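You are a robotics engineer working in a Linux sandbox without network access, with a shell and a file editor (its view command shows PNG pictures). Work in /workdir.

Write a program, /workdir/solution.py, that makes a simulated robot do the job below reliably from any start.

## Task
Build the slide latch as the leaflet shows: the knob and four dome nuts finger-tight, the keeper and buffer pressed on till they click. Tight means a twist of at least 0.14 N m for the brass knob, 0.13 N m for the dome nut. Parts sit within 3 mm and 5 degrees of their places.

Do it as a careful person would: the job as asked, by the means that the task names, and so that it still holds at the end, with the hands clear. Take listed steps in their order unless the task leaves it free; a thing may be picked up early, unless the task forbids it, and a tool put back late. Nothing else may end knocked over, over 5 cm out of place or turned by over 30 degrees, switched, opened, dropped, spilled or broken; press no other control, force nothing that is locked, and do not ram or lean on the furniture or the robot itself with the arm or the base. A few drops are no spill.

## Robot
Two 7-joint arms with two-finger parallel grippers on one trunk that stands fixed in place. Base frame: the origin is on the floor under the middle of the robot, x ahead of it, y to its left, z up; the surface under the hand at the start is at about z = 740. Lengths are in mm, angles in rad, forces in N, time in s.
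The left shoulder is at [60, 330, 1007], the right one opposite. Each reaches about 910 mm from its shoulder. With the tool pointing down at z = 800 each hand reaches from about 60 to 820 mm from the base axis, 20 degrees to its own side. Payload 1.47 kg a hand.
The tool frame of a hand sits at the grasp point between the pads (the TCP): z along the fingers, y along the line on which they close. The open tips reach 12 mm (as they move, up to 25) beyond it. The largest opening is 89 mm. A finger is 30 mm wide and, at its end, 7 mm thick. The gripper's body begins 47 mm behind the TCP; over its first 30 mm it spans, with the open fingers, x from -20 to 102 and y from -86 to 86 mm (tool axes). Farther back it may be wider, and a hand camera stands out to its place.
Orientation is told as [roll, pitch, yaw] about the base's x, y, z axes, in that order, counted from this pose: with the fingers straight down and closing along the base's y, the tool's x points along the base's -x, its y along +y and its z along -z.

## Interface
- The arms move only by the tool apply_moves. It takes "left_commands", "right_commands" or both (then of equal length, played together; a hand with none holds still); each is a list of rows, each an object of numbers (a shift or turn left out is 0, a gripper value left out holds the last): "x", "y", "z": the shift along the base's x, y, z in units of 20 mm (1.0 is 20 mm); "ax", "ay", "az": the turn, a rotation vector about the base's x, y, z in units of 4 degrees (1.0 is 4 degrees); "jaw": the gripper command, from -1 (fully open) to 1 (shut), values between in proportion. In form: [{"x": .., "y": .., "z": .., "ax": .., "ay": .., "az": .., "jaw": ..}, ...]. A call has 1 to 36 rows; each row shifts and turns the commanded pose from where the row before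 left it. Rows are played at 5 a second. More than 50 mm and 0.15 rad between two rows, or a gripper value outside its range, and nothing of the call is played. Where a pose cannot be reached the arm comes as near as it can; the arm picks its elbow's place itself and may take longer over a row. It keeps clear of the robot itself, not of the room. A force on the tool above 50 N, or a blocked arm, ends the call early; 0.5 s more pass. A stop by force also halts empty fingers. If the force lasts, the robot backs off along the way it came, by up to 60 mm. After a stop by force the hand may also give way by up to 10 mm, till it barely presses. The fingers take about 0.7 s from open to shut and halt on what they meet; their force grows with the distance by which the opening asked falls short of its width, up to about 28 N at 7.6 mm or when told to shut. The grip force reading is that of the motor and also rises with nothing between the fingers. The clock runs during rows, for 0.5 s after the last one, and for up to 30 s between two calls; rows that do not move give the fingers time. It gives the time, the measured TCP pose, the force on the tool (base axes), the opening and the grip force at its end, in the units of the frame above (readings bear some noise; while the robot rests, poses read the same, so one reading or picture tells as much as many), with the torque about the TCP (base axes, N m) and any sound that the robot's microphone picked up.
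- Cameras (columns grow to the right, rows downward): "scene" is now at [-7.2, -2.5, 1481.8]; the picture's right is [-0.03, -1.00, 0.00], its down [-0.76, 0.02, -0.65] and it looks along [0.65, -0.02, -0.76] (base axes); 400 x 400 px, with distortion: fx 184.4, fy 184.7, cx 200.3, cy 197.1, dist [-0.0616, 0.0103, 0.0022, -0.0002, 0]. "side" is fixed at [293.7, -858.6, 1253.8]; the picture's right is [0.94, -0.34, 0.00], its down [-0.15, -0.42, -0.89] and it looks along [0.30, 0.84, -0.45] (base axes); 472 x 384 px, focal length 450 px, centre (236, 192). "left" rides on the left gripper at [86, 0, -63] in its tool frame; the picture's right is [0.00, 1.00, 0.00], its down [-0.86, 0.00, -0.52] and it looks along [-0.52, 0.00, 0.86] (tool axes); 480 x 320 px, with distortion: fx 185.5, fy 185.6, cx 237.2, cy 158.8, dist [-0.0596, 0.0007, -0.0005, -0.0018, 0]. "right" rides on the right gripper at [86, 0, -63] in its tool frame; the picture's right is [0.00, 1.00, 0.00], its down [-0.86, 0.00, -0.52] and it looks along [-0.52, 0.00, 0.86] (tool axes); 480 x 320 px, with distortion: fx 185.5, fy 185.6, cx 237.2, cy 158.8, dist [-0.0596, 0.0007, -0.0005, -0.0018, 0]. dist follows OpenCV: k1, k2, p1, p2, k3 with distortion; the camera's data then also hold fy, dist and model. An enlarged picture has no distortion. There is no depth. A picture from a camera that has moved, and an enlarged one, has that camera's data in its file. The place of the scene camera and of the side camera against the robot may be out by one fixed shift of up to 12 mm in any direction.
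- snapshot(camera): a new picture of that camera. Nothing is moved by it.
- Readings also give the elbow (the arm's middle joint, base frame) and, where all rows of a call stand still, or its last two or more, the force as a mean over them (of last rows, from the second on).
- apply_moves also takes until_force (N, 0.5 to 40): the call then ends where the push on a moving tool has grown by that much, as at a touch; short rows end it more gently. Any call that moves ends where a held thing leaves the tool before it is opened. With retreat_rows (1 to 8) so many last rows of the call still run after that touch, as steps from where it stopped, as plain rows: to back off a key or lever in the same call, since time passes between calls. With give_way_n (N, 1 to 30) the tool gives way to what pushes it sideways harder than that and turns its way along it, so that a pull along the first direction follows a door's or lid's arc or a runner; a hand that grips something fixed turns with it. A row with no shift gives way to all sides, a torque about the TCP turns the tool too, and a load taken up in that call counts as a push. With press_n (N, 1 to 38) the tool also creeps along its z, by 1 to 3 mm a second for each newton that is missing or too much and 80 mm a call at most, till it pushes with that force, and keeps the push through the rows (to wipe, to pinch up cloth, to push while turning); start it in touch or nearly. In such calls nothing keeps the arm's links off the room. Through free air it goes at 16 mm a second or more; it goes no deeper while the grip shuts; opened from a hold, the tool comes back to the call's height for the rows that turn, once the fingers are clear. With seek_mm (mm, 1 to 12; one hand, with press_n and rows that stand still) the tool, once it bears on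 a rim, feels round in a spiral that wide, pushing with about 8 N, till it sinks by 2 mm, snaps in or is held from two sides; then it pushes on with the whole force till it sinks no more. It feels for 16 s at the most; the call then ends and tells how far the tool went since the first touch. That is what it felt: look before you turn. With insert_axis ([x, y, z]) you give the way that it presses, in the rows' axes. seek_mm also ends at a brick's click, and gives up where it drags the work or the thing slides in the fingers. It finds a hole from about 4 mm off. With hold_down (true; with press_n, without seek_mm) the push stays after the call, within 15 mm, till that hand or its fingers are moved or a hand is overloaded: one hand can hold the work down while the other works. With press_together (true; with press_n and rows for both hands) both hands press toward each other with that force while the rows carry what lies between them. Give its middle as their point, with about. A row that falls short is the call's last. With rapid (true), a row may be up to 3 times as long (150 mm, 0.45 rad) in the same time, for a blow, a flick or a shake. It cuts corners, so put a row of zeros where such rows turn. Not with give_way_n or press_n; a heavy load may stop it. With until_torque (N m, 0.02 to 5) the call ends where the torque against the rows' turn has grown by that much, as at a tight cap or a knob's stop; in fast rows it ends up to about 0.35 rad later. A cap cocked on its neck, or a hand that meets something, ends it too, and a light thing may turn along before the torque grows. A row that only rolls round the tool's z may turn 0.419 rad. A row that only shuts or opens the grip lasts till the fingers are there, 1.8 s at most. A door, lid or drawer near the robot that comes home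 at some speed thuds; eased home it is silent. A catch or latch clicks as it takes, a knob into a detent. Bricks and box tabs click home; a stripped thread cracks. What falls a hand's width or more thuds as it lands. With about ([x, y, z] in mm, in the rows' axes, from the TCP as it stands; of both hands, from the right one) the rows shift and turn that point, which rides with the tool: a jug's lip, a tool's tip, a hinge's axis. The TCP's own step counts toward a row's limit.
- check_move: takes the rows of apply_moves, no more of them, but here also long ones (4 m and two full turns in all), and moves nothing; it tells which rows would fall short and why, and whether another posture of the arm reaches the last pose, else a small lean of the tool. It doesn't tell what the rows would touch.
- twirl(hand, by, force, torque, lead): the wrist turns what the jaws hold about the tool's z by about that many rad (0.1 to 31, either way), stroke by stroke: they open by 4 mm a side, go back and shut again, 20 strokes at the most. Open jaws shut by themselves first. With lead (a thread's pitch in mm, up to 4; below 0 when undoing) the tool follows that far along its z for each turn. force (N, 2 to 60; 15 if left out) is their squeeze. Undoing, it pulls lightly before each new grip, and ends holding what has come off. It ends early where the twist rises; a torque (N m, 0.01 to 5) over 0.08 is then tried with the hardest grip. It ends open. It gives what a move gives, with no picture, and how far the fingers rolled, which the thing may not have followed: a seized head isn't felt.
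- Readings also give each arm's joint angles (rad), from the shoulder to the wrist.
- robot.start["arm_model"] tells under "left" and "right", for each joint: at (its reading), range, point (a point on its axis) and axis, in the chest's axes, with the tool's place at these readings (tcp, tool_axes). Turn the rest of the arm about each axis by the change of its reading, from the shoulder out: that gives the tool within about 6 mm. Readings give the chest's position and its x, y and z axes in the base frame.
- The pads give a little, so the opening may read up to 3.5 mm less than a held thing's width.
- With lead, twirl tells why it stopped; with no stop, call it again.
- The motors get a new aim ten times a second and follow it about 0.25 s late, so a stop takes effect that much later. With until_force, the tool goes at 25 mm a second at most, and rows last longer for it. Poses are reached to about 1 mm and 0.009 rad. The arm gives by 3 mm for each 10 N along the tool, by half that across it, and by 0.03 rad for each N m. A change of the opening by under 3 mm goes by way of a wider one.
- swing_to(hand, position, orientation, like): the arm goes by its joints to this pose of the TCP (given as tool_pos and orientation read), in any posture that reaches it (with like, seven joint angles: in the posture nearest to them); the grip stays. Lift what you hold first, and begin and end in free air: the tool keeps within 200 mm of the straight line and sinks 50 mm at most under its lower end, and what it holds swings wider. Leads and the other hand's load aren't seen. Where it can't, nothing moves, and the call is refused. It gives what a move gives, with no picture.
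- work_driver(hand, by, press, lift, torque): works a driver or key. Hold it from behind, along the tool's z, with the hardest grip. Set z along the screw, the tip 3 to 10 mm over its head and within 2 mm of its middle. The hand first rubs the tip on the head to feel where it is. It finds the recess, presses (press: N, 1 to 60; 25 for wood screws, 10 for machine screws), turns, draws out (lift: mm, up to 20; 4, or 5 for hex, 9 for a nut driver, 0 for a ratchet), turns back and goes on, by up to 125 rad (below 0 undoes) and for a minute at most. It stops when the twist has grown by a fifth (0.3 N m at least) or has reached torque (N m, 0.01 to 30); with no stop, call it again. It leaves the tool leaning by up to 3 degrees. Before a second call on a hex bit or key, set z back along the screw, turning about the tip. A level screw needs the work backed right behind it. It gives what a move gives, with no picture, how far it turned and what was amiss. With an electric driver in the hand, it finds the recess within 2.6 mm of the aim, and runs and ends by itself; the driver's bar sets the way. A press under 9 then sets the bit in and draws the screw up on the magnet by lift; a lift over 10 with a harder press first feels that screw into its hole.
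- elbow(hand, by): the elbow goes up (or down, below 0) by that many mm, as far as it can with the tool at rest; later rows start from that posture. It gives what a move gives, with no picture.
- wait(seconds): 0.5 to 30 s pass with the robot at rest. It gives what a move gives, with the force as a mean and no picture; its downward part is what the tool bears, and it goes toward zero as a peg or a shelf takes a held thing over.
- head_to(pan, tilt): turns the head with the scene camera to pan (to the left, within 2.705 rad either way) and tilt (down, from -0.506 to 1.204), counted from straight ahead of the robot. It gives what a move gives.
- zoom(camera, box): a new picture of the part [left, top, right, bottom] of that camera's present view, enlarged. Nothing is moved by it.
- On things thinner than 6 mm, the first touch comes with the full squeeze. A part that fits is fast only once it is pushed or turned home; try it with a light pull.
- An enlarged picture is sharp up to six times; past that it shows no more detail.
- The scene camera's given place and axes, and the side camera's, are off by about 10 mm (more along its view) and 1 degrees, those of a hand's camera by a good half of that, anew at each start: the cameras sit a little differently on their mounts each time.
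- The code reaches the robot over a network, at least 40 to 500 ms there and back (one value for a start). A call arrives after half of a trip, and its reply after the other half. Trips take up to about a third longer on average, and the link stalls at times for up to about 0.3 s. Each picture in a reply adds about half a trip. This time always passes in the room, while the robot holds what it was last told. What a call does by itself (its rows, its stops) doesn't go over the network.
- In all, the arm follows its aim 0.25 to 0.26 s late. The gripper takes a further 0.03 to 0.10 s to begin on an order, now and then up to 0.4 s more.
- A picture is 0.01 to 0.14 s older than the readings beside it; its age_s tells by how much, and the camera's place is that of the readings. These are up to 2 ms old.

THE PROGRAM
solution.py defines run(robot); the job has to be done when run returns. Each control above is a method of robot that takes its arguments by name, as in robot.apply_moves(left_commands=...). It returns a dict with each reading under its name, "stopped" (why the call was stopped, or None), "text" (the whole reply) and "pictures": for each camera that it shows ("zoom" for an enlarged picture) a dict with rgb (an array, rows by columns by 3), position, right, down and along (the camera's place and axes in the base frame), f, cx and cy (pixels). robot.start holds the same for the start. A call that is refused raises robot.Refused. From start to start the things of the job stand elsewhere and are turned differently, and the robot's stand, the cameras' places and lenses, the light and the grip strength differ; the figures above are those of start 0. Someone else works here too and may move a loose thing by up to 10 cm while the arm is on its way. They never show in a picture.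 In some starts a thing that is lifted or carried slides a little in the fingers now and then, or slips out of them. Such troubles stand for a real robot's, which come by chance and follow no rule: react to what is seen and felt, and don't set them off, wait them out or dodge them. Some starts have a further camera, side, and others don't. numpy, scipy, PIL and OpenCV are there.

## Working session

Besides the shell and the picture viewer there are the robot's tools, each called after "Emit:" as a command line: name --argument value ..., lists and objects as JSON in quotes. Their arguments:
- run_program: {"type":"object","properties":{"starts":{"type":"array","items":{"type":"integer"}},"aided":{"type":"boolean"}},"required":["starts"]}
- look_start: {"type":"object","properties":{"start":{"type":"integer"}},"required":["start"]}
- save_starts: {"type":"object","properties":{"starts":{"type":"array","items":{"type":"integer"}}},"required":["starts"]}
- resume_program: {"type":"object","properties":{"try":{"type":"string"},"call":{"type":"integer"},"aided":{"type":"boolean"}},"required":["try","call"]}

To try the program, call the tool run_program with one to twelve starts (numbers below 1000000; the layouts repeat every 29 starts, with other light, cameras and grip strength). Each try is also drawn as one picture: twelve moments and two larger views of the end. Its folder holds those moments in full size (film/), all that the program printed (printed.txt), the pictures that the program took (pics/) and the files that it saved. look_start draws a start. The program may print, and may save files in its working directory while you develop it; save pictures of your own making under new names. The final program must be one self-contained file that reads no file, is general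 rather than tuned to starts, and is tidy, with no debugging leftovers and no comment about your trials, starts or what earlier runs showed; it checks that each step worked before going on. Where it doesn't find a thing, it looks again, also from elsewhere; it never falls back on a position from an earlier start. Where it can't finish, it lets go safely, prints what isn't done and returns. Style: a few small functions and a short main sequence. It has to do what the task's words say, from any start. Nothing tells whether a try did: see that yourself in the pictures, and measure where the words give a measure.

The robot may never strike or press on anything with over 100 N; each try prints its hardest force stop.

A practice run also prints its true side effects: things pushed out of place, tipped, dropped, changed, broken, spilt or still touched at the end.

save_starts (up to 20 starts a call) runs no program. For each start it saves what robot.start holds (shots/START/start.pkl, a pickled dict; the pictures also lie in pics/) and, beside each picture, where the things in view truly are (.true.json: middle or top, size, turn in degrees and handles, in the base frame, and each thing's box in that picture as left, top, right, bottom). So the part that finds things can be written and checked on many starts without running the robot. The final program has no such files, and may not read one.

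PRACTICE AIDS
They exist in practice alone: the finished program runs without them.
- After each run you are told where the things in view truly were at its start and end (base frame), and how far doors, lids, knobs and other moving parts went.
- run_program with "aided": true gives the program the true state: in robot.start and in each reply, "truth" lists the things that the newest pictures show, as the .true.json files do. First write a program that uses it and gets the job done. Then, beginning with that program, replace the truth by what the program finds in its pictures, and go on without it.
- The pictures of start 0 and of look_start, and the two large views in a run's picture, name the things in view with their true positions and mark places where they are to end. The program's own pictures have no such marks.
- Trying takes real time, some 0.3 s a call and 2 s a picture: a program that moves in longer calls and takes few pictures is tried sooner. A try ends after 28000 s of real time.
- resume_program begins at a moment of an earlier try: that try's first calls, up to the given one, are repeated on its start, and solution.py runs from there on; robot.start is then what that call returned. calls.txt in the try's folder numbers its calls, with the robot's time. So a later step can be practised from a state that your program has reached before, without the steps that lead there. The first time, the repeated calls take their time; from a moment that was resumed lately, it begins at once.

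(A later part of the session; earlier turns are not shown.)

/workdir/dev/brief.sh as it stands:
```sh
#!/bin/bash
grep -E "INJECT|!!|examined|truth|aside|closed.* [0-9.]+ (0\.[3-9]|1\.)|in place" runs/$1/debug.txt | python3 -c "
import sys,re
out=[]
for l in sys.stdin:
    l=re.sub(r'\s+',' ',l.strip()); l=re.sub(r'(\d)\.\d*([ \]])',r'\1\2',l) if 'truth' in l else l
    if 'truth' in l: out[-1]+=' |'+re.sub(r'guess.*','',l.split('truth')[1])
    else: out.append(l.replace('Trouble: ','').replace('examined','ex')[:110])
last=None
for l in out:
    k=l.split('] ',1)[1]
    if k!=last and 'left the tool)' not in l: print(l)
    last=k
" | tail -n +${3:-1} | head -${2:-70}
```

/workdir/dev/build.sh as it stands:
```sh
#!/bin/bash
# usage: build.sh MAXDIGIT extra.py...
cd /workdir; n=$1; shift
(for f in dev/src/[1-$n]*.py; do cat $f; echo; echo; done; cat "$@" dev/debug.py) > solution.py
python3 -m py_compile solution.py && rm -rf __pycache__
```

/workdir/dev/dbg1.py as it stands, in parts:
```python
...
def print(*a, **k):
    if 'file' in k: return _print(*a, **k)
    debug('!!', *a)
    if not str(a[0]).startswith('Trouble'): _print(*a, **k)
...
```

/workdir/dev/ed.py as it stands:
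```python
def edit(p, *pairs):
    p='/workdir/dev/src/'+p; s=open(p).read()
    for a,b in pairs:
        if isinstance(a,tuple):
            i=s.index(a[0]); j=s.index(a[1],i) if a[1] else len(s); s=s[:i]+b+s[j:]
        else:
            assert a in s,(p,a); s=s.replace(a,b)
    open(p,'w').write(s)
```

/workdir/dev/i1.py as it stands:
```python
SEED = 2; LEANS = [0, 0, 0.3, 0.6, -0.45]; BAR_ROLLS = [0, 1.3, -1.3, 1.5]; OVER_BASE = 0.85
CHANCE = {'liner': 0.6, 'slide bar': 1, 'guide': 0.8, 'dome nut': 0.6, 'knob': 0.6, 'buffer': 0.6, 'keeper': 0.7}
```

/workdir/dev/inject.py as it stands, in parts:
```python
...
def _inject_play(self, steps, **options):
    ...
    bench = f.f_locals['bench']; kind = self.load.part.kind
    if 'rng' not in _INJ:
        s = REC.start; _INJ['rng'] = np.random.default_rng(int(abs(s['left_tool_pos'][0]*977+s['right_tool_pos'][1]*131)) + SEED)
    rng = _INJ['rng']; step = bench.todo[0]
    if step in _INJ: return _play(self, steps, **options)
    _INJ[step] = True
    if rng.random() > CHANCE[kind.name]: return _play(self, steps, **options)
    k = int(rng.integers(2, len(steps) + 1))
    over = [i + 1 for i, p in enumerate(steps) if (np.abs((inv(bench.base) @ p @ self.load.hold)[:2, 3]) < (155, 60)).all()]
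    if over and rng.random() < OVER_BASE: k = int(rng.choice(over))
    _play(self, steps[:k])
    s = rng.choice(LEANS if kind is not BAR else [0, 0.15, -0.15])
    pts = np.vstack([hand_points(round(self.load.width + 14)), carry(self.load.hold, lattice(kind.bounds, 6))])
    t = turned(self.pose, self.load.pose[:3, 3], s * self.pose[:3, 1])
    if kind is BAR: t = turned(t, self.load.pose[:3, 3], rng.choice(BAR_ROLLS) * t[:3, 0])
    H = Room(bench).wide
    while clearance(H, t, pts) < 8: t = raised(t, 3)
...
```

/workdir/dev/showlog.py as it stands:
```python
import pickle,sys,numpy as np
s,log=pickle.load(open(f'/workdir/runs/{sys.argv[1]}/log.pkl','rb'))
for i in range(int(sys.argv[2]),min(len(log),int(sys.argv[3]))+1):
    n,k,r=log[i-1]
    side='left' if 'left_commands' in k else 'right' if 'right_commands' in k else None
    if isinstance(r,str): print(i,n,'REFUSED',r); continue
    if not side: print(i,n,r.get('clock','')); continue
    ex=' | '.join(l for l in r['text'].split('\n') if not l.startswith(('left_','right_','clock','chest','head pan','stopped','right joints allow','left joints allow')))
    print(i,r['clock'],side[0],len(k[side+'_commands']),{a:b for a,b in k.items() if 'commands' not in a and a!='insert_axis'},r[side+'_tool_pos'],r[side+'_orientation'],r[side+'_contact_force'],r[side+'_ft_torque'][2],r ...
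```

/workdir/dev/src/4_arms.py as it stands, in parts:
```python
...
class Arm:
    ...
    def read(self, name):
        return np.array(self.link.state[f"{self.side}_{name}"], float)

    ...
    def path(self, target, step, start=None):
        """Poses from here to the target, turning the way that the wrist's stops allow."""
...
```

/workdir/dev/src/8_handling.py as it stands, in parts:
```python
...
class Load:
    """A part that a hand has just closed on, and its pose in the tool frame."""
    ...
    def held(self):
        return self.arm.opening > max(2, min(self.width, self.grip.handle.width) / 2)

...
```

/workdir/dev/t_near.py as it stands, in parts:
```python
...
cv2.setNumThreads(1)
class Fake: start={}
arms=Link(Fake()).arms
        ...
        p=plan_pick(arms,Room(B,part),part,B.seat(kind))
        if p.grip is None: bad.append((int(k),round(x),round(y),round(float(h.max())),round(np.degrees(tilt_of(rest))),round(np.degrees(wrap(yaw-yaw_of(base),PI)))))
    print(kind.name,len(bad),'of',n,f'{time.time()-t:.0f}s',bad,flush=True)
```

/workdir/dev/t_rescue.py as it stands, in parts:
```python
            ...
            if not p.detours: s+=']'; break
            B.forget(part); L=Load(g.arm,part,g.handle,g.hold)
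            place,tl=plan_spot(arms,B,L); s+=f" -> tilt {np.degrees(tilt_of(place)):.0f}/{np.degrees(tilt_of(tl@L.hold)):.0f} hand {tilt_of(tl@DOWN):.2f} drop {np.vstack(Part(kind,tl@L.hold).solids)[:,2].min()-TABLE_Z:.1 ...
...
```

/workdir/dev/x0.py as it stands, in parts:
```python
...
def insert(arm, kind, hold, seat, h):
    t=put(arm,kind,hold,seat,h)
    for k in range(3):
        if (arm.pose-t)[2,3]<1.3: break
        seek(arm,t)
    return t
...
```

```bash
cd /workdir; python3 - <<'E'
import sys; sys.path.insert(0,'dev')
from ed import edit
edit('8_handling.py',('return self.arm.opening > max(2, min(self.width, self.grip.handle.width) / 2)','return self.arm.opening > 2'))
s=open('dev/t_rescue.py').read()
s=s.replace('class Fake: start={}','class Fake: start={"left_width":0,"right_width":0}').replace("L=Load(g.arm,part,g.handle,g.hold)","L=Load(part,g)")
open('dev/t_rescue.py','w').write(s)
s=open('dev/t_near.py').read()
s=s.replace("        if p.grip is None:","        if isinstance(p.grip,Pinch): print('  pinch',round(p.grip.handle.width),p.grip.tilt,round(p.cost,1),end=';')\n        if p.grip is None:")
open('dev/t_near.py','w').write(s)
E
export OMP_NUM_THREADS=1 OPENBLAS_NUM_THREADS=1
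(timeout 550 python3 dev/t_near.py 1 50 "dome nut" > /tmp/o1 & timeout 550 python3 dev/t_near.py 1 20 "liner,guide,knob,keeper,slide bar,buffer" >/tmp/o2; wait); cat /tmp/o1 /tmp/o2
```

```text
  pinch 21 0.3 20.6;  pinch 22 0 19.3;  pinch 19 0 19.1;  pinch 21 0 20.8;  pinch 22 0 19.7;  pinch 21 0 19.6;  pinch 22 0 20.2;  pinch 22 0 19.9;  pinch 19 0.3 20.4;  pinch 22 0 19.3;  pinch 22 0 19.4;  pinch 21 0 19.2;dome nut 1 of 50 303s [(8, -36, 68, 740, 103, -18)]
  pinch 23 0 19.5;  pinch 33 0.3 21.9;  pinch 17 0 19.2;  pinch 17 0 19.0;  pinch 17 0 19.4;liner 0 of 20 86s []
  pinch 27 0.3 20.2;  pinch 25 0 19.9;slide bar 0 of 20 3s []
  pinch 26 0 19.3;  pinch 30 0 19.6;guide 0 of 20 40s []
  pinch 42 0 20.1;  pinch 42 0 20.2;  pinch 40 0 20.1;  pinch 44 0 20.5;  pinch 44 0 20.3;knob 0 of 20 27s []
  pinch 25 0 19.4;  pinch 22 0 19.7;buffer 0 of 20 152s []
  pinch 25 0 19.2;  pinch 56 0.6 24.1;keeper 0 of 20 40s []
```

```bash
cd /workdir; sed -i 's/< (155, 60)/< (162, 66)/' dev/inject.py; dev/build.sh 9 dev/dbg1.py dev/i1.py dev/inject.py
```

```text
(no output)
```

Emit:
run_program --starts '[71,72,87,88,89,90]' --aided true

```text
start 71: the program ran to its end; ended at 2298 s after 1001 calls; force stops 0; side effects: none; picture: runs/031_start71/film.png
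truly, at the start (base frame, mm): nylon liner middle [440.0, -52.0, 748.0], turned 21.0 degrees; bolt guide middle [539.0, 136.0, 751.0], turned 173.0 degrees; nylon liner middle [761.0, 242.0, 748.0], turned -170.0 degrees; bolt guide middle [668.0, 286.0, 751.0], turned -48.0 degrees; slide bar middle [544.0, -38.0, 748.0], turned -67.0 degrees; brass knob middle [494.0, -198.0, 760.0], turned -175.0 degrees; dome nut middle [610.0, 140.0, 749.0], turned 126.0 degrees; dome nut middle [482.0, -302.0, 749.0], turned 64.0 degrees; dome nut middle [605.0, -218.0, 749.0], turned -163.0 degrees; dome nut middle [556.0, -251.0, 749.0], turned 123.0 degrees; brass keeper middle [766.0, -74.0, 751.0], turned 90.0 degrees; rubber buffer middle [468.0, 198.0, 749.0], turned -28.0 degrees; cracked wheel middle [595.0, 380.0, 751.0], turned -90.0 degrees; axle nut middle [670.0, 491.0, 826.0], turned -90.0 degrees
truly, at the end (base frame, mm): nylon liner middle [676.0, 15.0, 780.0], turned 90.0 degrees; bolt guide middle [675.0, -75.0, 786.0], turned 90.0 degrees; nylon liner middle [675.0, -74.0, 780.0], turned -90.0 degrees; bolt guide middle [675.0, 15.0, 786.0], turned -89.0 degrees; slide bar middle [675.0, -27.0, 785.0], turned 89.0 degrees; brass knob middle [675.0, -27.0, 807.0], turned -121.0 degrees; dome nut middle [703.0, 15.0, 806.0], turned -106.0 degrees; dome nut middle [647.0, -75.0, 806.0], turned 156.0 degrees; dome nut middle [647.0, 15.0, 806.0], turned 11.0 degrees; dome nut middle [703.0, -75.0, 806.0], turned -142.0 degrees; brass keeper middle [675.0, -138.0, 786.0], turned 90.0 degrees; rubber buffer middle [675.0, 86.0, 784.0], turned -58.0 degrees; combination spanner middle [510.0, 545.0, 757.0], turned -90.0 degrees; spanner rest middle [510.0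, 545.0, 747.0], turned -90.0 degrees; cracked wheel middle [595.0, 380.0, 751.0], turned -90.0 degrees; cheek plate middle [670.0, 523.0, 818.0], turned -90.0 degrees
RESULT ['slide bar', 'knob'] t 2290.7
calls 1001 pictures 177 real s 1652

start 72: the program ran to its end; ended at 3415 s after 1518 calls; force stops 0; side effects: none; picture: runs/031_start72/film.png
truly, at the start (base frame, mm): nylon liner middle [342.0, 181.0, 748.0], turned -146.0 degrees; bolt guide middle [435.0, 87.0, 751.0], turned 92.0 degrees; nylon liner middle [533.0, 278.0, 748.0], turned -27.0 degrees; bolt guide middle [526.0, 183.0, 751.0], turned 49.0 degrees; slide bar middle [417.0, -38.0, 748.0], turned 81.0 degrees; brass knob middle [662.0, -56.0, 760.0], turned 108.0 degrees; dome nut middle [496.0, -44.0, 749.0], turned -35.0 degrees; dome nut middle [449.0, -230.0, 749.0], turned -67.0 degrees; dome nut middle [364.0, -251.0, 749.0], turned 177.0 degrees; dome nut middle [640.0, -320.0, 749.0], turned -49.0 degrees; brass keeper middle [614.0, -256.0, 751.0], turned -73.0 degrees; rubber buffer middle [341.0, 99.0, 749.0], turned -164.0 degrees; cracked wheel middle [495.0, 380.0, 751.0], turned -90.0 degrees
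truly, at the end (base frame, mm): nylon liner middle [575.0, -75.0, 780.0], turned 89.0 degrees; bolt guide middle [575.0, -75.0, 786.0], turned -90.0 degrees; nylon liner middle [576.0, 15.0, 780.0], turned -90.0 degrees; bolt guide middle [575.0, 16.0, 786.0], turned 90.0 degrees; slide bar middle [575.0, -29.0, 785.0], turned -91.0 degrees; brass knob middle [575.0, -29.0, 807.0], turned -52.0 degrees; dome nut middle [547.0, 15.0, 806.0], turned 65.0 degrees; dome nut middle [603.0, -75.0, 806.0], turned 103.0 degrees; dome nut middle [603.0, 15.0, 806.0], turned -73.0 degrees; dome nut middle [547.0, -75.0, 806.0], turned -111.0 degrees; brass keeper middle [575.0, -138.0, 786.0], turned 90.0 degrees; rubber buffer middle [575.0, 86.0, 784.0], turned -95.0 degrees; combination spanner middle [410.0, 545.0, 757.0], turned -90.0 degrees; spanner rest middle [410.0, 545.0, 747.0], turned -90.0 degrees; axle nut middle [570.0, 491.0, 826.0], turned -90.0 degrees; cheek plate middle [570.0, 523.0, 818.0], turned -90.0 degrees
RESULT ok t 3409.8
calls 1518 pictures 299 real s 2679

start 87: the program ran to its end; ended at 2315 s after 1078 calls; force stops 0; side effects: none; picture: runs/031_start87/film.png
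truly, at the start (base frame, mm): nylon liner middle [495.0, -68.0, 748.0], turned -167.0 degrees; bolt guide middle [716.0, 259.0, 751.0], turned -80.0 degrees; nylon liner middle [610.0, 223.0, 748.0], turned -26.0 degrees; bolt guide middle [467.0, 253.0, 751.0], turned -43.0 degrees; slide bar middle [531.0, 64.0, 748.0], turned -3.0 degrees; brass knob middle [578.0, -161.0, 760.0], turned 136.0 degrees; dome nut middle [737.0, -402.0, 749.0], turned -113.0 degrees; dome nut middle [532.0, -271.0, 749.0], turned 36.0 degrees; dome nut middle [454.0, -375.0, 749.0], turned -82.0 degrees; brass keeper middle [634.0, -304.0, 751.0], turned -136.0 degrees; rubber buffer middle [500.0, -149.0, 749.0], turned 167.0 degrees; cracked wheel middle [595.0, 330.0, 751.0], turned -90.0 degrees
truly, at the end (base frame, mm): nylon liner middle [675.0, -35.0, 780.0], turned 90.0 degrees; bolt guide middle [674.0, -125.0, 786.0], turned -91.0 degrees; nylon liner middle [674.0, -125.0, 780.0], turned -90.0 degrees; bolt guide middle [674.0, -35.0, 786.0], turned -90.0 degrees; slide bar middle [675.0, -79.0, 785.0], turned 89.0 degrees; brass knob middle [675.0, -79.0, 807.0], turned 143.0 degrees; dome nut middle [647.0, -35.0, 806.0], turned -131.0 degrees; dome nut middle [703.0, -35.0, 806.0], turned 164.0 degrees; dome nut middle [647.0, -125.0, 806.0], turned 46.0 degrees; dome nut middle [703.0, -125.0, 806.0], turned -81.0 degrees; brass keeper middle [675.0, -188.0, 786.0], turned -90.0 degrees; rubber buffer middle [675.0, 36.0, 784.0], turned 166.0 degrees; combination spanner middle [510.0, 495.0, 757.0], turned -90.0 degrees; spanner rest middle [510.0, 495.0, 747.0], turned -90.0 degrees; axle nut middle [670.0, 505.0, 826.0], turned -90.0 degrees; axle nut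 middle [670.0, 441.0, 826.0], turned -90.0 degrees
RESULT ok t 2309.2
calls 1078 pictures 209 real s 1702

start 88: the program ran to its end; ended at 3931 s after 1894 calls; force stops 0; side effects: none; picture: runs/031_start88/film.png
truly, at the start (base frame, mm): nylon liner middle [601.0, -123.0, 748.0], turned 74.0 degrees; bolt guide middle [770.0, 158.0, 751.0], turned -180.0 degrees; nylon liner middle [694.0, 179.0, 748.0], turned -161.0 degrees; bolt guide middle [467.0, 164.0, 751.0], turned 172.0 degrees; slide bar middle [561.0, 37.0, 748.0], turned 41.0 degrees; brass knob middle [464.0, -324.0, 760.0], turned -23.0 degrees; dome nut middle [566.0, -293.0, 749.0], turned 80.0 degrees; dome nut middle [527.0, -95.0, 749.0], turned -97.0 degrees; dome nut middle [566.0, -198.0, 749.0], turned 157.0 degrees; brass keeper middle [756.0, -347.0, 751.0], turned 109.0 degrees; rubber buffer middle [613.0, 250.0, 749.0], turned 4.0 degrees
truly, at the end (base frame, mm): nylon liner middle [675.0, -125.0, 780.0], turned 89.0 degrees; bolt guide middle [675.0, -125.0, 786.0], turned 89.0 degrees; nylon liner middle [675.0, -35.0, 780.0], turned -91.0 degrees; bolt guide middle [675.0, -35.0, 786.0], turned 89.0 degrees; slide bar middle [675.0, -79.0, 785.0], turned 89.0 degrees; brass knob middle [675.0, -79.0, 807.0], turned 4.0 degrees; dome nut middle [703.0, -35.0, 806.0], turned -135.0 degrees; dome nut middle [647.0, -125.0, 806.0], turned 37.0 degrees; dome nut middle [703.0, -125.0, 806.0], turned -22.0 degrees; dome nut middle [647.0, -35.0, 806.0], turned -52.0 degrees; brass keeper middle [110.0, -170.0, 57.0], turned 15.0 degrees; rubber buffer middle [675.0, 36.0, 784.0], turned -56.0 degrees; combination spanner middle [510.0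, 495.0, 757.0], turned -90.0 degrees; spanner rest middle [510.0, 495.0, 747.0], turned -90.0 degrees; cheek plate middle [670.0, 473.0, 818.0], turned -90.0 degrees; cracked wheel middle [595.0, 330.0, 751.0], turned -90.0 degrees
RESULT ['keeper'] t 3924.9
Stopped, since the keeper could not be fitted. Not fitted: keeper.
calls 1894 pictures 448 real s 3092

start 89: the program ran to its end; ended at 2940 s after 1353 calls; force stops 0; side effects: none; picture: runs/031_start89/film.png
truly, at the start (base frame, mm): nylon liner middle [498.0, -185.0, 748.0], turned -69.0 degrees; bolt guide middle [598.0, 157.0, 751.0], turned 73.0 degrees; nylon liner middle [492.0, 84.0, 748.0], turned 67.0 degrees; bolt guide middle [729.0, 297.0, 751.0], turned -17.0 degrees; slide bar middle [480.0, 232.0, 748.0], turned 99.0 degrees; brass knob middle [746.0, -33.0, 760.0], turned -78.0 degrees; dome nut middle [522.0, -294.0, 749.0], turned 81.0 degrees; dome nut middle [579.0, -131.0, 749.0], turned -59.0 degrees; dome nut middle [714.0, -315.0, 749.0], turned -118.0 degrees; dome nut middle [584.0, 18.0, 749.0], turned 110.0 degrees; brass keeper middle [621.0, -243.0, 751.0], turned 105.0 degrees; rubber buffer middle [715.0, 149.0, 749.0], turned -90.0 degrees; cracked wheel middle [595.0, 380.0, 751.0], turned -90.0 degrees
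truly, at the end (base frame, mm): nylon liner middle [674.0, -75.0, 780.0], turned -90.0 degrees; bolt guide middle [674.0, -74.0, 786.0], turned 90.0 degrees; nylon liner middle [675.0, 15.0, 780.0], turned 90.0 degrees; bolt guide middle [675.0, 15.0, 786.0], turned -90.0 degrees; slide bar middle [675.0, -30.0, 785.0], turned 89.0 degrees; brass knob middle [675.0, -30.0, 807.0], turned 68.0 degrees; dome nut middle [703.0, 15.0, 806.0], turned -134.0 degrees; dome nut middle [703.0, -75.0, 806.0], turned 46.0 degrees; dome nut middle [647.0, -75.0, 806.0], turned -81.0 degrees; dome nut middle [647.0, 15.0, 806.0], turned -10.0 degrees; brass keeper middle [675.0, -138.0, 786.0], turned 90.0 degrees; rubber buffer middle [675.0, 86.0, 784.0], turned -116.0 degrees; combination spanner middle [510.0, 545.0, 757.0], turned -90.0 degrees; spanner rest middle [510.0, 545.0, 747.0], turned -90.0 degrees; cracked wheel middle [595.0, 380.0, 751.0], turned -90.0 degrees; axle nut middle [670.0, 491.0, 826.0], turned -90.0 degrees
RESULT ok t 2934.9
calls 1353 pictures 224 real s 2116

start 90: the program ran to its end; ended at 1277 s after 543 calls; force stops 0; side effects: none; picture: runs/031_start90/film.png
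truly, at the start (base frame, mm): nylon liner middle [283.0, -10.0, 748.0], turned -103.0 degrees; bolt guide middle [502.0, 120.0, 751.0], turned -165.0 degrees; nylon liner middle [373.0, -33.0, 748.0], turned 70.0 degrees; bolt guide middle [605.0, 89.0, 751.0], turned -12.0 degrees; slide bar middle [332.0, -175.0, 748.0], turned -98.0 degrees; brass knob middle [495.0, -291.0, 760.0], turned 24.0 degrees; dome nut middle [623.0, -8.0, 749.0], turned -162.0 degrees; dome nut middle [264.0, -271.0, 749.0], turned -40.0 degrees; dome nut middle [619.0, -283.0, 749.0], turned -44.0 degrees; dome nut middle [427.0, -124.0, 749.0], turned 176.0 degrees; brass keeper middle [411.0, 58.0, 751.0], turned 132.0 degrees; rubber buffer middle [439.0, -199.0, 749.0], turned -105.0 degrees; cracked wheel middle [445.0, 330.0, 751.0], turned -90.0 degrees; axle nut middle [520.0, 441.0, 826.0], turned -90.0 degrees; cheek plate middle [520.0, 473.0, 818.0], turned -90.0 degrees; leaflet middle [769.0, -78.0, 873.0], turned -89.0 degrees
truly, at the end (base frame, mm): nylon liner middle [525.0, -125.0, 780.0], turned -91.0 degrees; bolt guide middle [502.0, 120.0, 751.0], turned -165.0 degrees; nylon liner middle [525.0, -35.0, 780.0], turned -91.0 degrees; bolt guide middle [605.0, 89.0, 751.0], turned -12.0 degrees; slide bar middle [379.0, -36.0, 751.0], turned 135.0 degrees; brass knob middle [495.0, -291.0, 760.0], turned 24.0 degrees; dome nut middle [623.0, -8.0, 749.0], turned -162.0 degrees; dome nut middle [264.0, -271.0, 749.0], turned -40.0 degrees; dome nut middle [619.0, -283.0, 749.0], turned -44.0 degrees; dome nut middle [413.0, -124.0, 749.0], turned 167.0 degrees; brass keeper middle [411.0, 58.0, 751.0], turned 132.0 degrees; rubber buffer middle [399.0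, -214.0, 749.0], turned -105.0 degrees; combination spanner middle [360.0, 495.0, 757.0], turned -90.0 degrees; axle nut middle [520.0, 505.0, 826.0], turned -90.0 degrees; spanner rest middle [360.0, 495.0, 747.0], turned -90.0 degrees; axle nut middle [520.0, 441.0, 826.0], turned -90.0 degrees
RESULT ['slide bar', 'guide', 'guide', 'dome nut', 'dome nut', 'dome nut', 'dome nut', 'knob', 'buffer', 'keeper'] t 1271.5
Stopped, since the slide bar could not be fitted. Not fitted: slide bar, guide, guide, dome nut, dome nut, dome nut, dome nut, knob, buffer, keeper.
calls 543 pictures 105 real s 1055
```

```bash
cd /workdir; echo == 71; grep -E "in place|STEP 9|STEP 1[01]|INJECT (knob|buff|keep)|!!" runs/031_start71/debug.txt | tail -18 | cut -c1-150; echo == 88; dev/brief.sh 031_start88 400 | grep -A22 "INJECT keeper"; echo == 90;  dev/brief.sh 031_start90 400 | grep -A50 "INJECT slide"
```

```text
== 71
[708]   in place slide bar 0.87 [-0.17 -0.65  0.  ]
[723] INJECT knob [ 556. -140.  772.] lean 0.0
[725] !! Trouble: the right hand did not get where it should (the held thing left the tool).
[725] STEP 9 knob round 2 t 1637.4
[735]   in place slide bar 0.85 [0.01 0.04 0.  ]
[759] !! Trouble: the right hand did not get where it should (stopped in row 9 (right hand): the held thing left the tool; the commanded pose is now t
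[759] STEP 9 knob round 3 t 1708.0
[770]   in place slide bar 0.85 [-0.02 -0.    0.  ]
[835]   in place slide bar 0.81 [ 0.06 -1.42  0.  ]
[845]   in place slide bar 0.82 [0.17 0.99 0.  ]
[847] STEP 10 buffer round 1 t 1912.2
[877] STEP 11 keeper round 1 t 1972.3
[894] INJECT keeper [ 673. -138.  804.] lean 0.0
[896] !! Trouble: the right hand did not get where it should (the held thing left the tool).
[896] STEP 11 keeper round 2 t 2009.3
[926] STEP 11 keeper round 3 t 2090.3
[999] !! RESULT ['slide bar', 'knob'] t 2290.7
[1001] !! calls 1001 pictures 177 real s 1652
== 88
[1022] INJECT keeper [ 622. -172. 830.] lean 0.0
[1100] ex keeper 0.13 [ 901.21 -303.62 749.51] tilt 5 | [110.0, -170.0, 57] tilt 0 yaw 15 
[1110] ex keeper 0.32 [595.74 321.46 752.42] tilt 6 | [110.0, -170.0, 57] tilt 0 yaw 15 
[1110] !! no keeper is to be seen.
[1183] ex keeper 0.32 [595.82 321.28 752.57] tilt 4 | [110.0, -170.0, 57] tilt 0 yaw 15 
[1194] ex keeper 0.21 [ 901.04 -303.62 750.19] tilt 5 | [110.0, -170.0, 57] tilt 0 yaw 15 
[1194] !! no keeper is to be seen.
[1269] ex keeper 0.31 [595.77 321.06 751.17] tilt 3 | [110.0, -170.0, 57] tilt 0 yaw 15 
[1279] ex keeper 0.15 [ 900.7 -304.38 749.57] tilt 4 | [110.0, -170.0, 57] tilt 0 yaw 15 
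[1279] !! no keeper is to be seen.
[1352] ex keeper 0.35 [596.16 320.88 751.45] tilt 2 | [110.0, -170.0, 57] tilt 0 yaw 15 
[1363] ex keeper 0.27 [ 900.46 -303.83 750.56] tilt 4 | [110.0, -170.0, 57] tilt 0 yaw 15 
[1363] !! no keeper is to be seen.
[1428] ex keeper 0.3 [595.89 321.34 756.06] tilt 11 | [110.0, -170.0, 57] tilt 0 yaw 15 
[1438] ex keeper -0.13 [ 900.47 -304.26 749.01] tilt 30 | [110.0, -170.0, 57] tilt 0 yaw 15 
[1438] !! no keeper is to be seen.
[1502] ex keeper 0.34 [596.11 321.01 751.59] tilt 3 | [110.0, -170.0, 57] tilt 0 yaw 15 
[1513] ex keeper 0.19 [ 901. -303.84 749.35] tilt 4 | [110.0, -170.0, 57] tilt 0 yaw 15 
[1513] !! no keeper is to be seen.
[1578] ex keeper 0.35 [595.9 321.43 751.68] tilt 2 | [110.0, -170.0, 57] tilt 0 yaw 15 
[1588] ex keeper -0.08 [ 903.29 -299.92 741.1 ] tilt 30 | [110.0, -170.0, 57] tilt 0 yaw 15 
[1588] !! no keeper is to be seen.
[1651] ex keeper 0.32 [595.34 321.52 752.27] tilt 6 | [110.0, -170.0, 57] tilt 0 yaw 15 
== 90
[244] INJECT slide bar [ 459. -112. 821.] lean -0.15
[262] ex slide bar 0.95 [ 440.29 -112.9 749.3 ] tilt 140 | [440.0, -113.0, 748] tilt 141 yaw -93 
[268] aside [375.02 -60.06] drop 11.4 tilt 0 54 hand 0.63
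[287] ex slide bar 0.81 [369.82 -57.57 750.7 ] tilt 89 | [365.0, -54.0, 751] tilt 90 yaw -132 
[293] aside [375.02 -60.06] drop 13.4 tilt 0 54 hand 0.63
[314] ex slide bar 0.78 [375.46 -61.82 750.54] tilt 90 | [375.0, -62.0, 751] tilt 90 yaw -136 
[320] aside [375.02 -60.06] drop 13.4 tilt 0 54 hand 0.63
[339] ex slide bar 0.81 [368.74 -53.95 750.65] tilt 90 | [369.0, -54.0, 751] tilt 90 yaw -134 
[345] aside [375.02 -20.06] drop 13.4 tilt 0 54 hand 0.63
[364] ex slide bar 0.8 [379.63 -17.25 749.35] tilt 98 | [383.0, -13.0, 751] tilt 90 yaw 136 
[370] !! the fingers missed the slide bar.
[390] ex slide bar 0.73 [310.71 -30.35 751.24] tilt 93 | [315.0, -27.0, 751] tilt 90 yaw 136 
[396] aside [375.02 -40.06] drop 13.4 tilt 0 54 hand 0.63
[415] ex slide bar 0.8 [368.76 -43.81 750.84] tilt 92 | [373.0, -39.0, 751] tilt 90 yaw 134 
[422] aside [375.02 -40.06] drop 13.4 tilt 0 54 hand 0.63
[441] ex slide bar 0.86 [372.33 -41.99 749.78] tilt 88 | [373.0, -42.0, 751] tilt 90 yaw 135 
[448] aside [375.02 -40.06] drop 13.4 tilt 0 54 hand 0.63
[467] ex slide bar 0.77 [379.48 -37.21 751.17] tilt 88 | [379.0, -37.0, 751] tilt 90 yaw 135 
[474] aside [375.02 -40.06] drop 13.4 tilt 0 54 hand 0.63
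[493] ex slide bar 0.79 [375.66 -39.17 750.4 ] tilt 93 | [379.0, -34.0, 751] tilt 90 yaw 135 
[499] aside [375.02 -40.06] drop 13.4 tilt 0 54 hand 0.63
[521] ex slide bar 0.8 [374.8 -38.14 750.74] tilt 90 | [376.0, -38.0, 751] tilt 90 yaw 45 
[529] aside [375.02 -40.06] drop 13.4 tilt 0 54 hand 0.63
[541] !! RESULT ['slide bar', 'guide', 'guide', 'dome nut', 'dome nut', 'dome nut', 'dome nut', 'knob', 'buffe
[543] !! Stopped, since the slide bar could not be fitted. Not fitted: slide bar, guide, guide, dome nut, dome
[543] !! calls 543 pictures 105 real s 1055
```

```bash
cd /workdir; python3 dev/showlog.py 031_start88 1017 1034 | cut -c1-260; sed -n '/^\[99[0-9]\] STEP 11/,/^\[104/p' runs/031_start88/debug.txt | cut -c1-160| head -20; ls runs/031_start88/film; python3 - <<'E'
import pickle
s,log=pickle.load(open('runs/031_start88/log.pkl','rb'))
for i in range(1010,1110):
    n,k,r=log[i-1]
    if not isinstance(r,str):
        for t in r.get('truth',[]):
            if 'keeper' in t['name'] and n=='zoom': print(i,t['centre'],t['tilt'],end='; ')
        if r.get('heard'): print(i,'HEARD',r['heard'])
E
```

```text
1017 wait 2217.6
1018 zoom 
1019 2221.5 r 14 {'until_force': 5} [755.8, -347.7, 764.7] [-0.004, -0.002, 1.916] [-0.6, -0.1, 0.2] 0.02 88.4  
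1020 2222.5 r 1 {} [755.5, -347.2, 762.3] [0.0, 0.006, 1.91] [-0.2, -0.3, 0.0] 0.01 88.4  
1021 2224.0 r 1 {} [755.5, -347.3, 762.3] [0.002, 0.005, 1.908] [-0.6, 0.8, 0.3] 0.0 70.1  
1022 2228.7 r 15 {} [622.2, -172.4, 853.1] [0.0, -0.004, -2.773] [0.6, 0.5, -3.8] 0.02 70.1  
1023 2229.8 r 2 {} [599.8, -142.2, 853.1] [0.002, -0.002, -2.77] [-0.1, -0.1, 0.4] 0.01 85.4  
1024 2231.5 r 2 {} [599.4, -142.3, 867.5] [0.0, 0.0, -2.771] [0.8, 0.2, 0.8] 0.0 0.0  heard: thud
1025 2232.5 r 1 {} [599.4, -142.3, 867.5] [0.0, 0.0, -2.771] [0.5, 0.2, 0.5] 0.0 9.9  
1026 2236.1 r 14 {} [339.0, -480.8, 984.8] [-0.002, 0.005, -3.141] [-0.6, 0.7, -0.3] -0.02 9.9  
1027 2240.3 r 15 {} [538.2, -142.0, 942.5] [0.005, 0.346, -3.134] [-0.1, 0.1, 0.0] -0.01 60.2  
1028 wait 2241.4
1029 zoom 
1030 2245.1 r 13 {} [341.0, -481.9, 984.5] [0.0, 0.0, 3.14] [0.6, -0.1, -0.3] 0.01 60.2  
1031 2249.9 r 17 {} [613.1, -78.7, 918.0] [0.002, 0.344, 3.138] [0.8, -0.3, 1.1] 0.04 60.2  
1032 2250.8 r 1 {} [613.6, -79.9, 917.9] [-0.005, 0.358, -3.14] [-0.6, -0.6, 0.4] -0.03 60.2  
1033 wait 2251.9
1034 zoom 
00_0s.png
01_76s.png
02_164s.png
03_334s.png
04_716s.png
05_980s.png
06_1356s.png
07_1862s.png
08_2553s.png
09_2982s.png
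10_3486s.png
11_3931s.png
1011 [756.0, -347.0, 751.0] 0; 1015 [756.0, -347.0, 751.0] 0; 1018 [756.0, -347.0, 751.0] 0; 1024 HEARD thud
1029 [110.0, -170.0, 57.0] 0; 1034 [110.0, -170.0, 57.0] 0; 1038 [110.0, -170.0, 57.0] 0; 1042 [110.0, -170.0, 57.0] 0; 1046 [110.0, -170.0, 57.0] 0; 1050 [110.0, -170.0, 57.0] 0; 1054 [110.0, -170.0, 57.0] 0; 1058 [110.0, -170.0, 57.0] 0; 1062 [110.0, -170.0, 57.0] 0; 1066 [110.0, -170.0, 57.0] 0; 1070 [110.0, -170.0, 57.0] 0; 1074 [110.0, -170.0, 57.0] 0; 1078 [110.0, -170.0, 57.0] 0; 1081 [110.0, -170.0, 57.0] 0; 1084 [110.0, -170.0, 57.0] 0; 1087 [110.0, -170.0, 57.0] 0; 1090 [110.0, -170.0, 57.0] 0; 1094 [110.0, -170.0, 57.0] 0; 1097 [110.0, -170.0, 57.0] 0; 1100 [110.0, -170.0, 57.0] 0; 1104 [110.0, -170.0, 57.0] 0; 1107 [110.0, -170.0, 57.0] 0; 
```

```bash
cd /workdir; python3 dev/showlog.py 031_start90 365 373 | cut -c1-220; python3 dev/showlog.py 031_start90 290 298 | cut -c1-220; grep -E "^\[(36[4-9]|370)\]" runs/031_start90/debug.txt | cut -c1-160; for s in 71 72 87 88 89; do echo == $s; dev/brief.sh 031_start$s 400 | grep -E "!!" | grep -v "no keeper" | cut -c1-100; grep -c Pinch runs/031_start$s/debug.txt; grep -oE "STEP [0-9]+ [a-z ]+ round ([4-9]|1[0-9])" runs/031_start$s/debug.txt | awk '{a[$2]=$NF} END{for(k in a) printf "step %s: %s rounds; ",k,a[k]; print ""}'; done
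```

```text
365 798.6 r 20 {} [340.7, -479.0, 985.2] [-0.005, -0.002, 3.138] [-0.1, 0.2, -0.4] 0.0 88.3  
366 803.3 l 18 {} [362.3, -2.9, 810.8] [-0.14, -0.103, 2.377] [-0.6, -0.3, -0.1] 0.01 26.0  
367 804.1 l 1 {} [363.8, -1.7, 811.0] [-0.145, -0.094, 2.388] [-0.6, -0.1, -0.3] 0.0 26.0  
368 807.3 l 13 {'until_force': 5} [364.7, -1.0, 775.0] [-0.144, -0.096, 2.377] [1.0, 0.9, 0.0] -0.02 26.0  
369 808.1 l 1 {} [363.2, -2.5, 772.1] [-0.14, -0.103, 2.377] [0.5, -0.7, -0.4] 0.0 26.0  
370 809.4 l 1 {} [363.3, -2.5, 772.2] [-0.14, -0.103, 2.377] [0.6, 0.7, 1.3] 0.03 0.0  
371 810.4 l 1 {} [363.3, -2.5, 772.2] [-0.14, -0.103, 2.377] [0.0, -0.3, -0.3] -0.01 10.1  
372 814.8 l 18 {} [338.0, 482.2, 987.0] [0.0, 0.003, -3.14] [-0.1, -0.2, 0.1] 0.03 10.1  
373 819.3 r 17 {} [298.0, 0.9, 955.8] [0.005, 0.351, -3.138] [-0.6, -0.4, -0.6] -0.02 59.4  
290 596.2 r 1 {} [353.1, -71.7, 813.3] [0.024, -0.087, -2.298] [0.0, -0.2, 0.1] 0.0 26.4  
291 599.4 r 13 {'until_force': 5} [353.4, -71.9, 774.2] [0.024, -0.087, -2.298] [-0.5, -0.1, -0.3] -0.01 26.4  
292 600.2 r 1 {} [352.7, -72.2, 773.6] [0.021, -0.099, -2.299] [0.0, -0.3, 0.3] 0.02 26.4  
293 601.5 r 1 {} [352.8, -72.3, 773.8] [0.021, -0.098, -2.299] [-0.4, -0.4, 0.3] 0.02 10.1  
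294 603.4 r 6 {} [348.5, -65.4, 793.7] [0.621, -0.082, -2.417] [-0.7, 0.2, -3.3] 0.01 10.1  
295 606.9 r 14 {'until_force': 4} [348.8, -65.0, 777.5] [0.625, -0.079, -2.417] [0.1, -0.4, -3.6] 0.01 10.1  
296 607.7 r 1 {} [347.8, -64.9, 777.0] [0.625, -0.079, -2.417] [0.2, 0.2, -3.3] 0.0 10.1  
297 608.9 r 1 {} [348.3, -64.9, 777.3] [0.625, -0.079, -2.417] [0.5, 0.9, -0.9] -0.02 39.8  
298 610.1 r 3 {} [348.1, -64.9, 817.0] [0.623, -0.077, -2.417] [1.0, 0.0, 0.4] -0.02 39.8  
[364]     ? rest 1.41 0.8 [379.63 -17.25 749.35] 98
[364]     ? rest 1.36 0.77 [379.54 -17.32 750.06] 96
[364]     ? rest 1.32 0.67 [378.68 -16.75 750.09] 94
[364]     ? rest 1.28 0.76 [382.97 -13.79 751.47] 89
[364]     ? rest 1.27 0.76 [382.97 -13.79 751.48] 89
[364]     ? rest 1.26 0.74 [382.52 -13.31 750.65] 90
[364]   examined slide bar 0.8 [379.63 -17.25 749.35] tilt 98
[364]     truth [383.0, -13.0, 751.0] tilt 90 yaw 136.0 guess [375. -20. 748.] 27s
[370]   closed 0.0 10 -0.1 0.17 WaistGrip
[370] !! Trouble: the fingers missed the slide bar.
[370] STEP 2 slide bar round 7 t 809.4
== 71
[516] !! the dome nut is not where it was.
[759] !! the right hand did not get where it should (stopped in row 9 (right hand): the held thing l
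[999] !! RESULT ['slide bar', 'knob'] t 2290.7
[1001] !! calls 1001 pictures 177 real s 1652
0
step 2: 4 rounds; 
== 72
[1153] !! the knob has left the fingers.
[1434] !! the right hand did not get where it should (stopped in row 7 (right hand): the held thing 
[1516] !! RESULT ok t 3409.8
[1518] !! calls 1518 pictures 299 real s 2679
0
step 2: 5 rounds; step 4: 4 rounds; step 9: 4 rounds; step 11: 4 rounds; 
== 87
[62] !! the liner is not where it was.
[1076] !! RESULT ok t 2309.2
[1078] !! calls 1078 pictures 209 real s 1702
0
step 7: 4 rounds; 
== 88
[665] !! the dome nut is not where it was.
[881] !! the right hand did not get where it should (stopped in row 8 (right hand): the held thing l
[1891] !! RESULT ['keeper'] t 3924.9
[1894] !! Stopped, since the keeper could not be fitted. Not fitted: keeper.
[1894] !! calls 1894 pictures 448 real s 3092
1
step 4: 4 rounds; step 8: 5 rounds; step 9: 4 rounds; step 11: 12 rounds; 
== 89
[1351] !! RESULT ok t 2934.9
[1353] !! calls 1353 pictures 224 real s 2116
1
step 8: 4 rounds; step 9: 4 rounds; step 10: 5 rounds; step 11: 4 rounds; 
```

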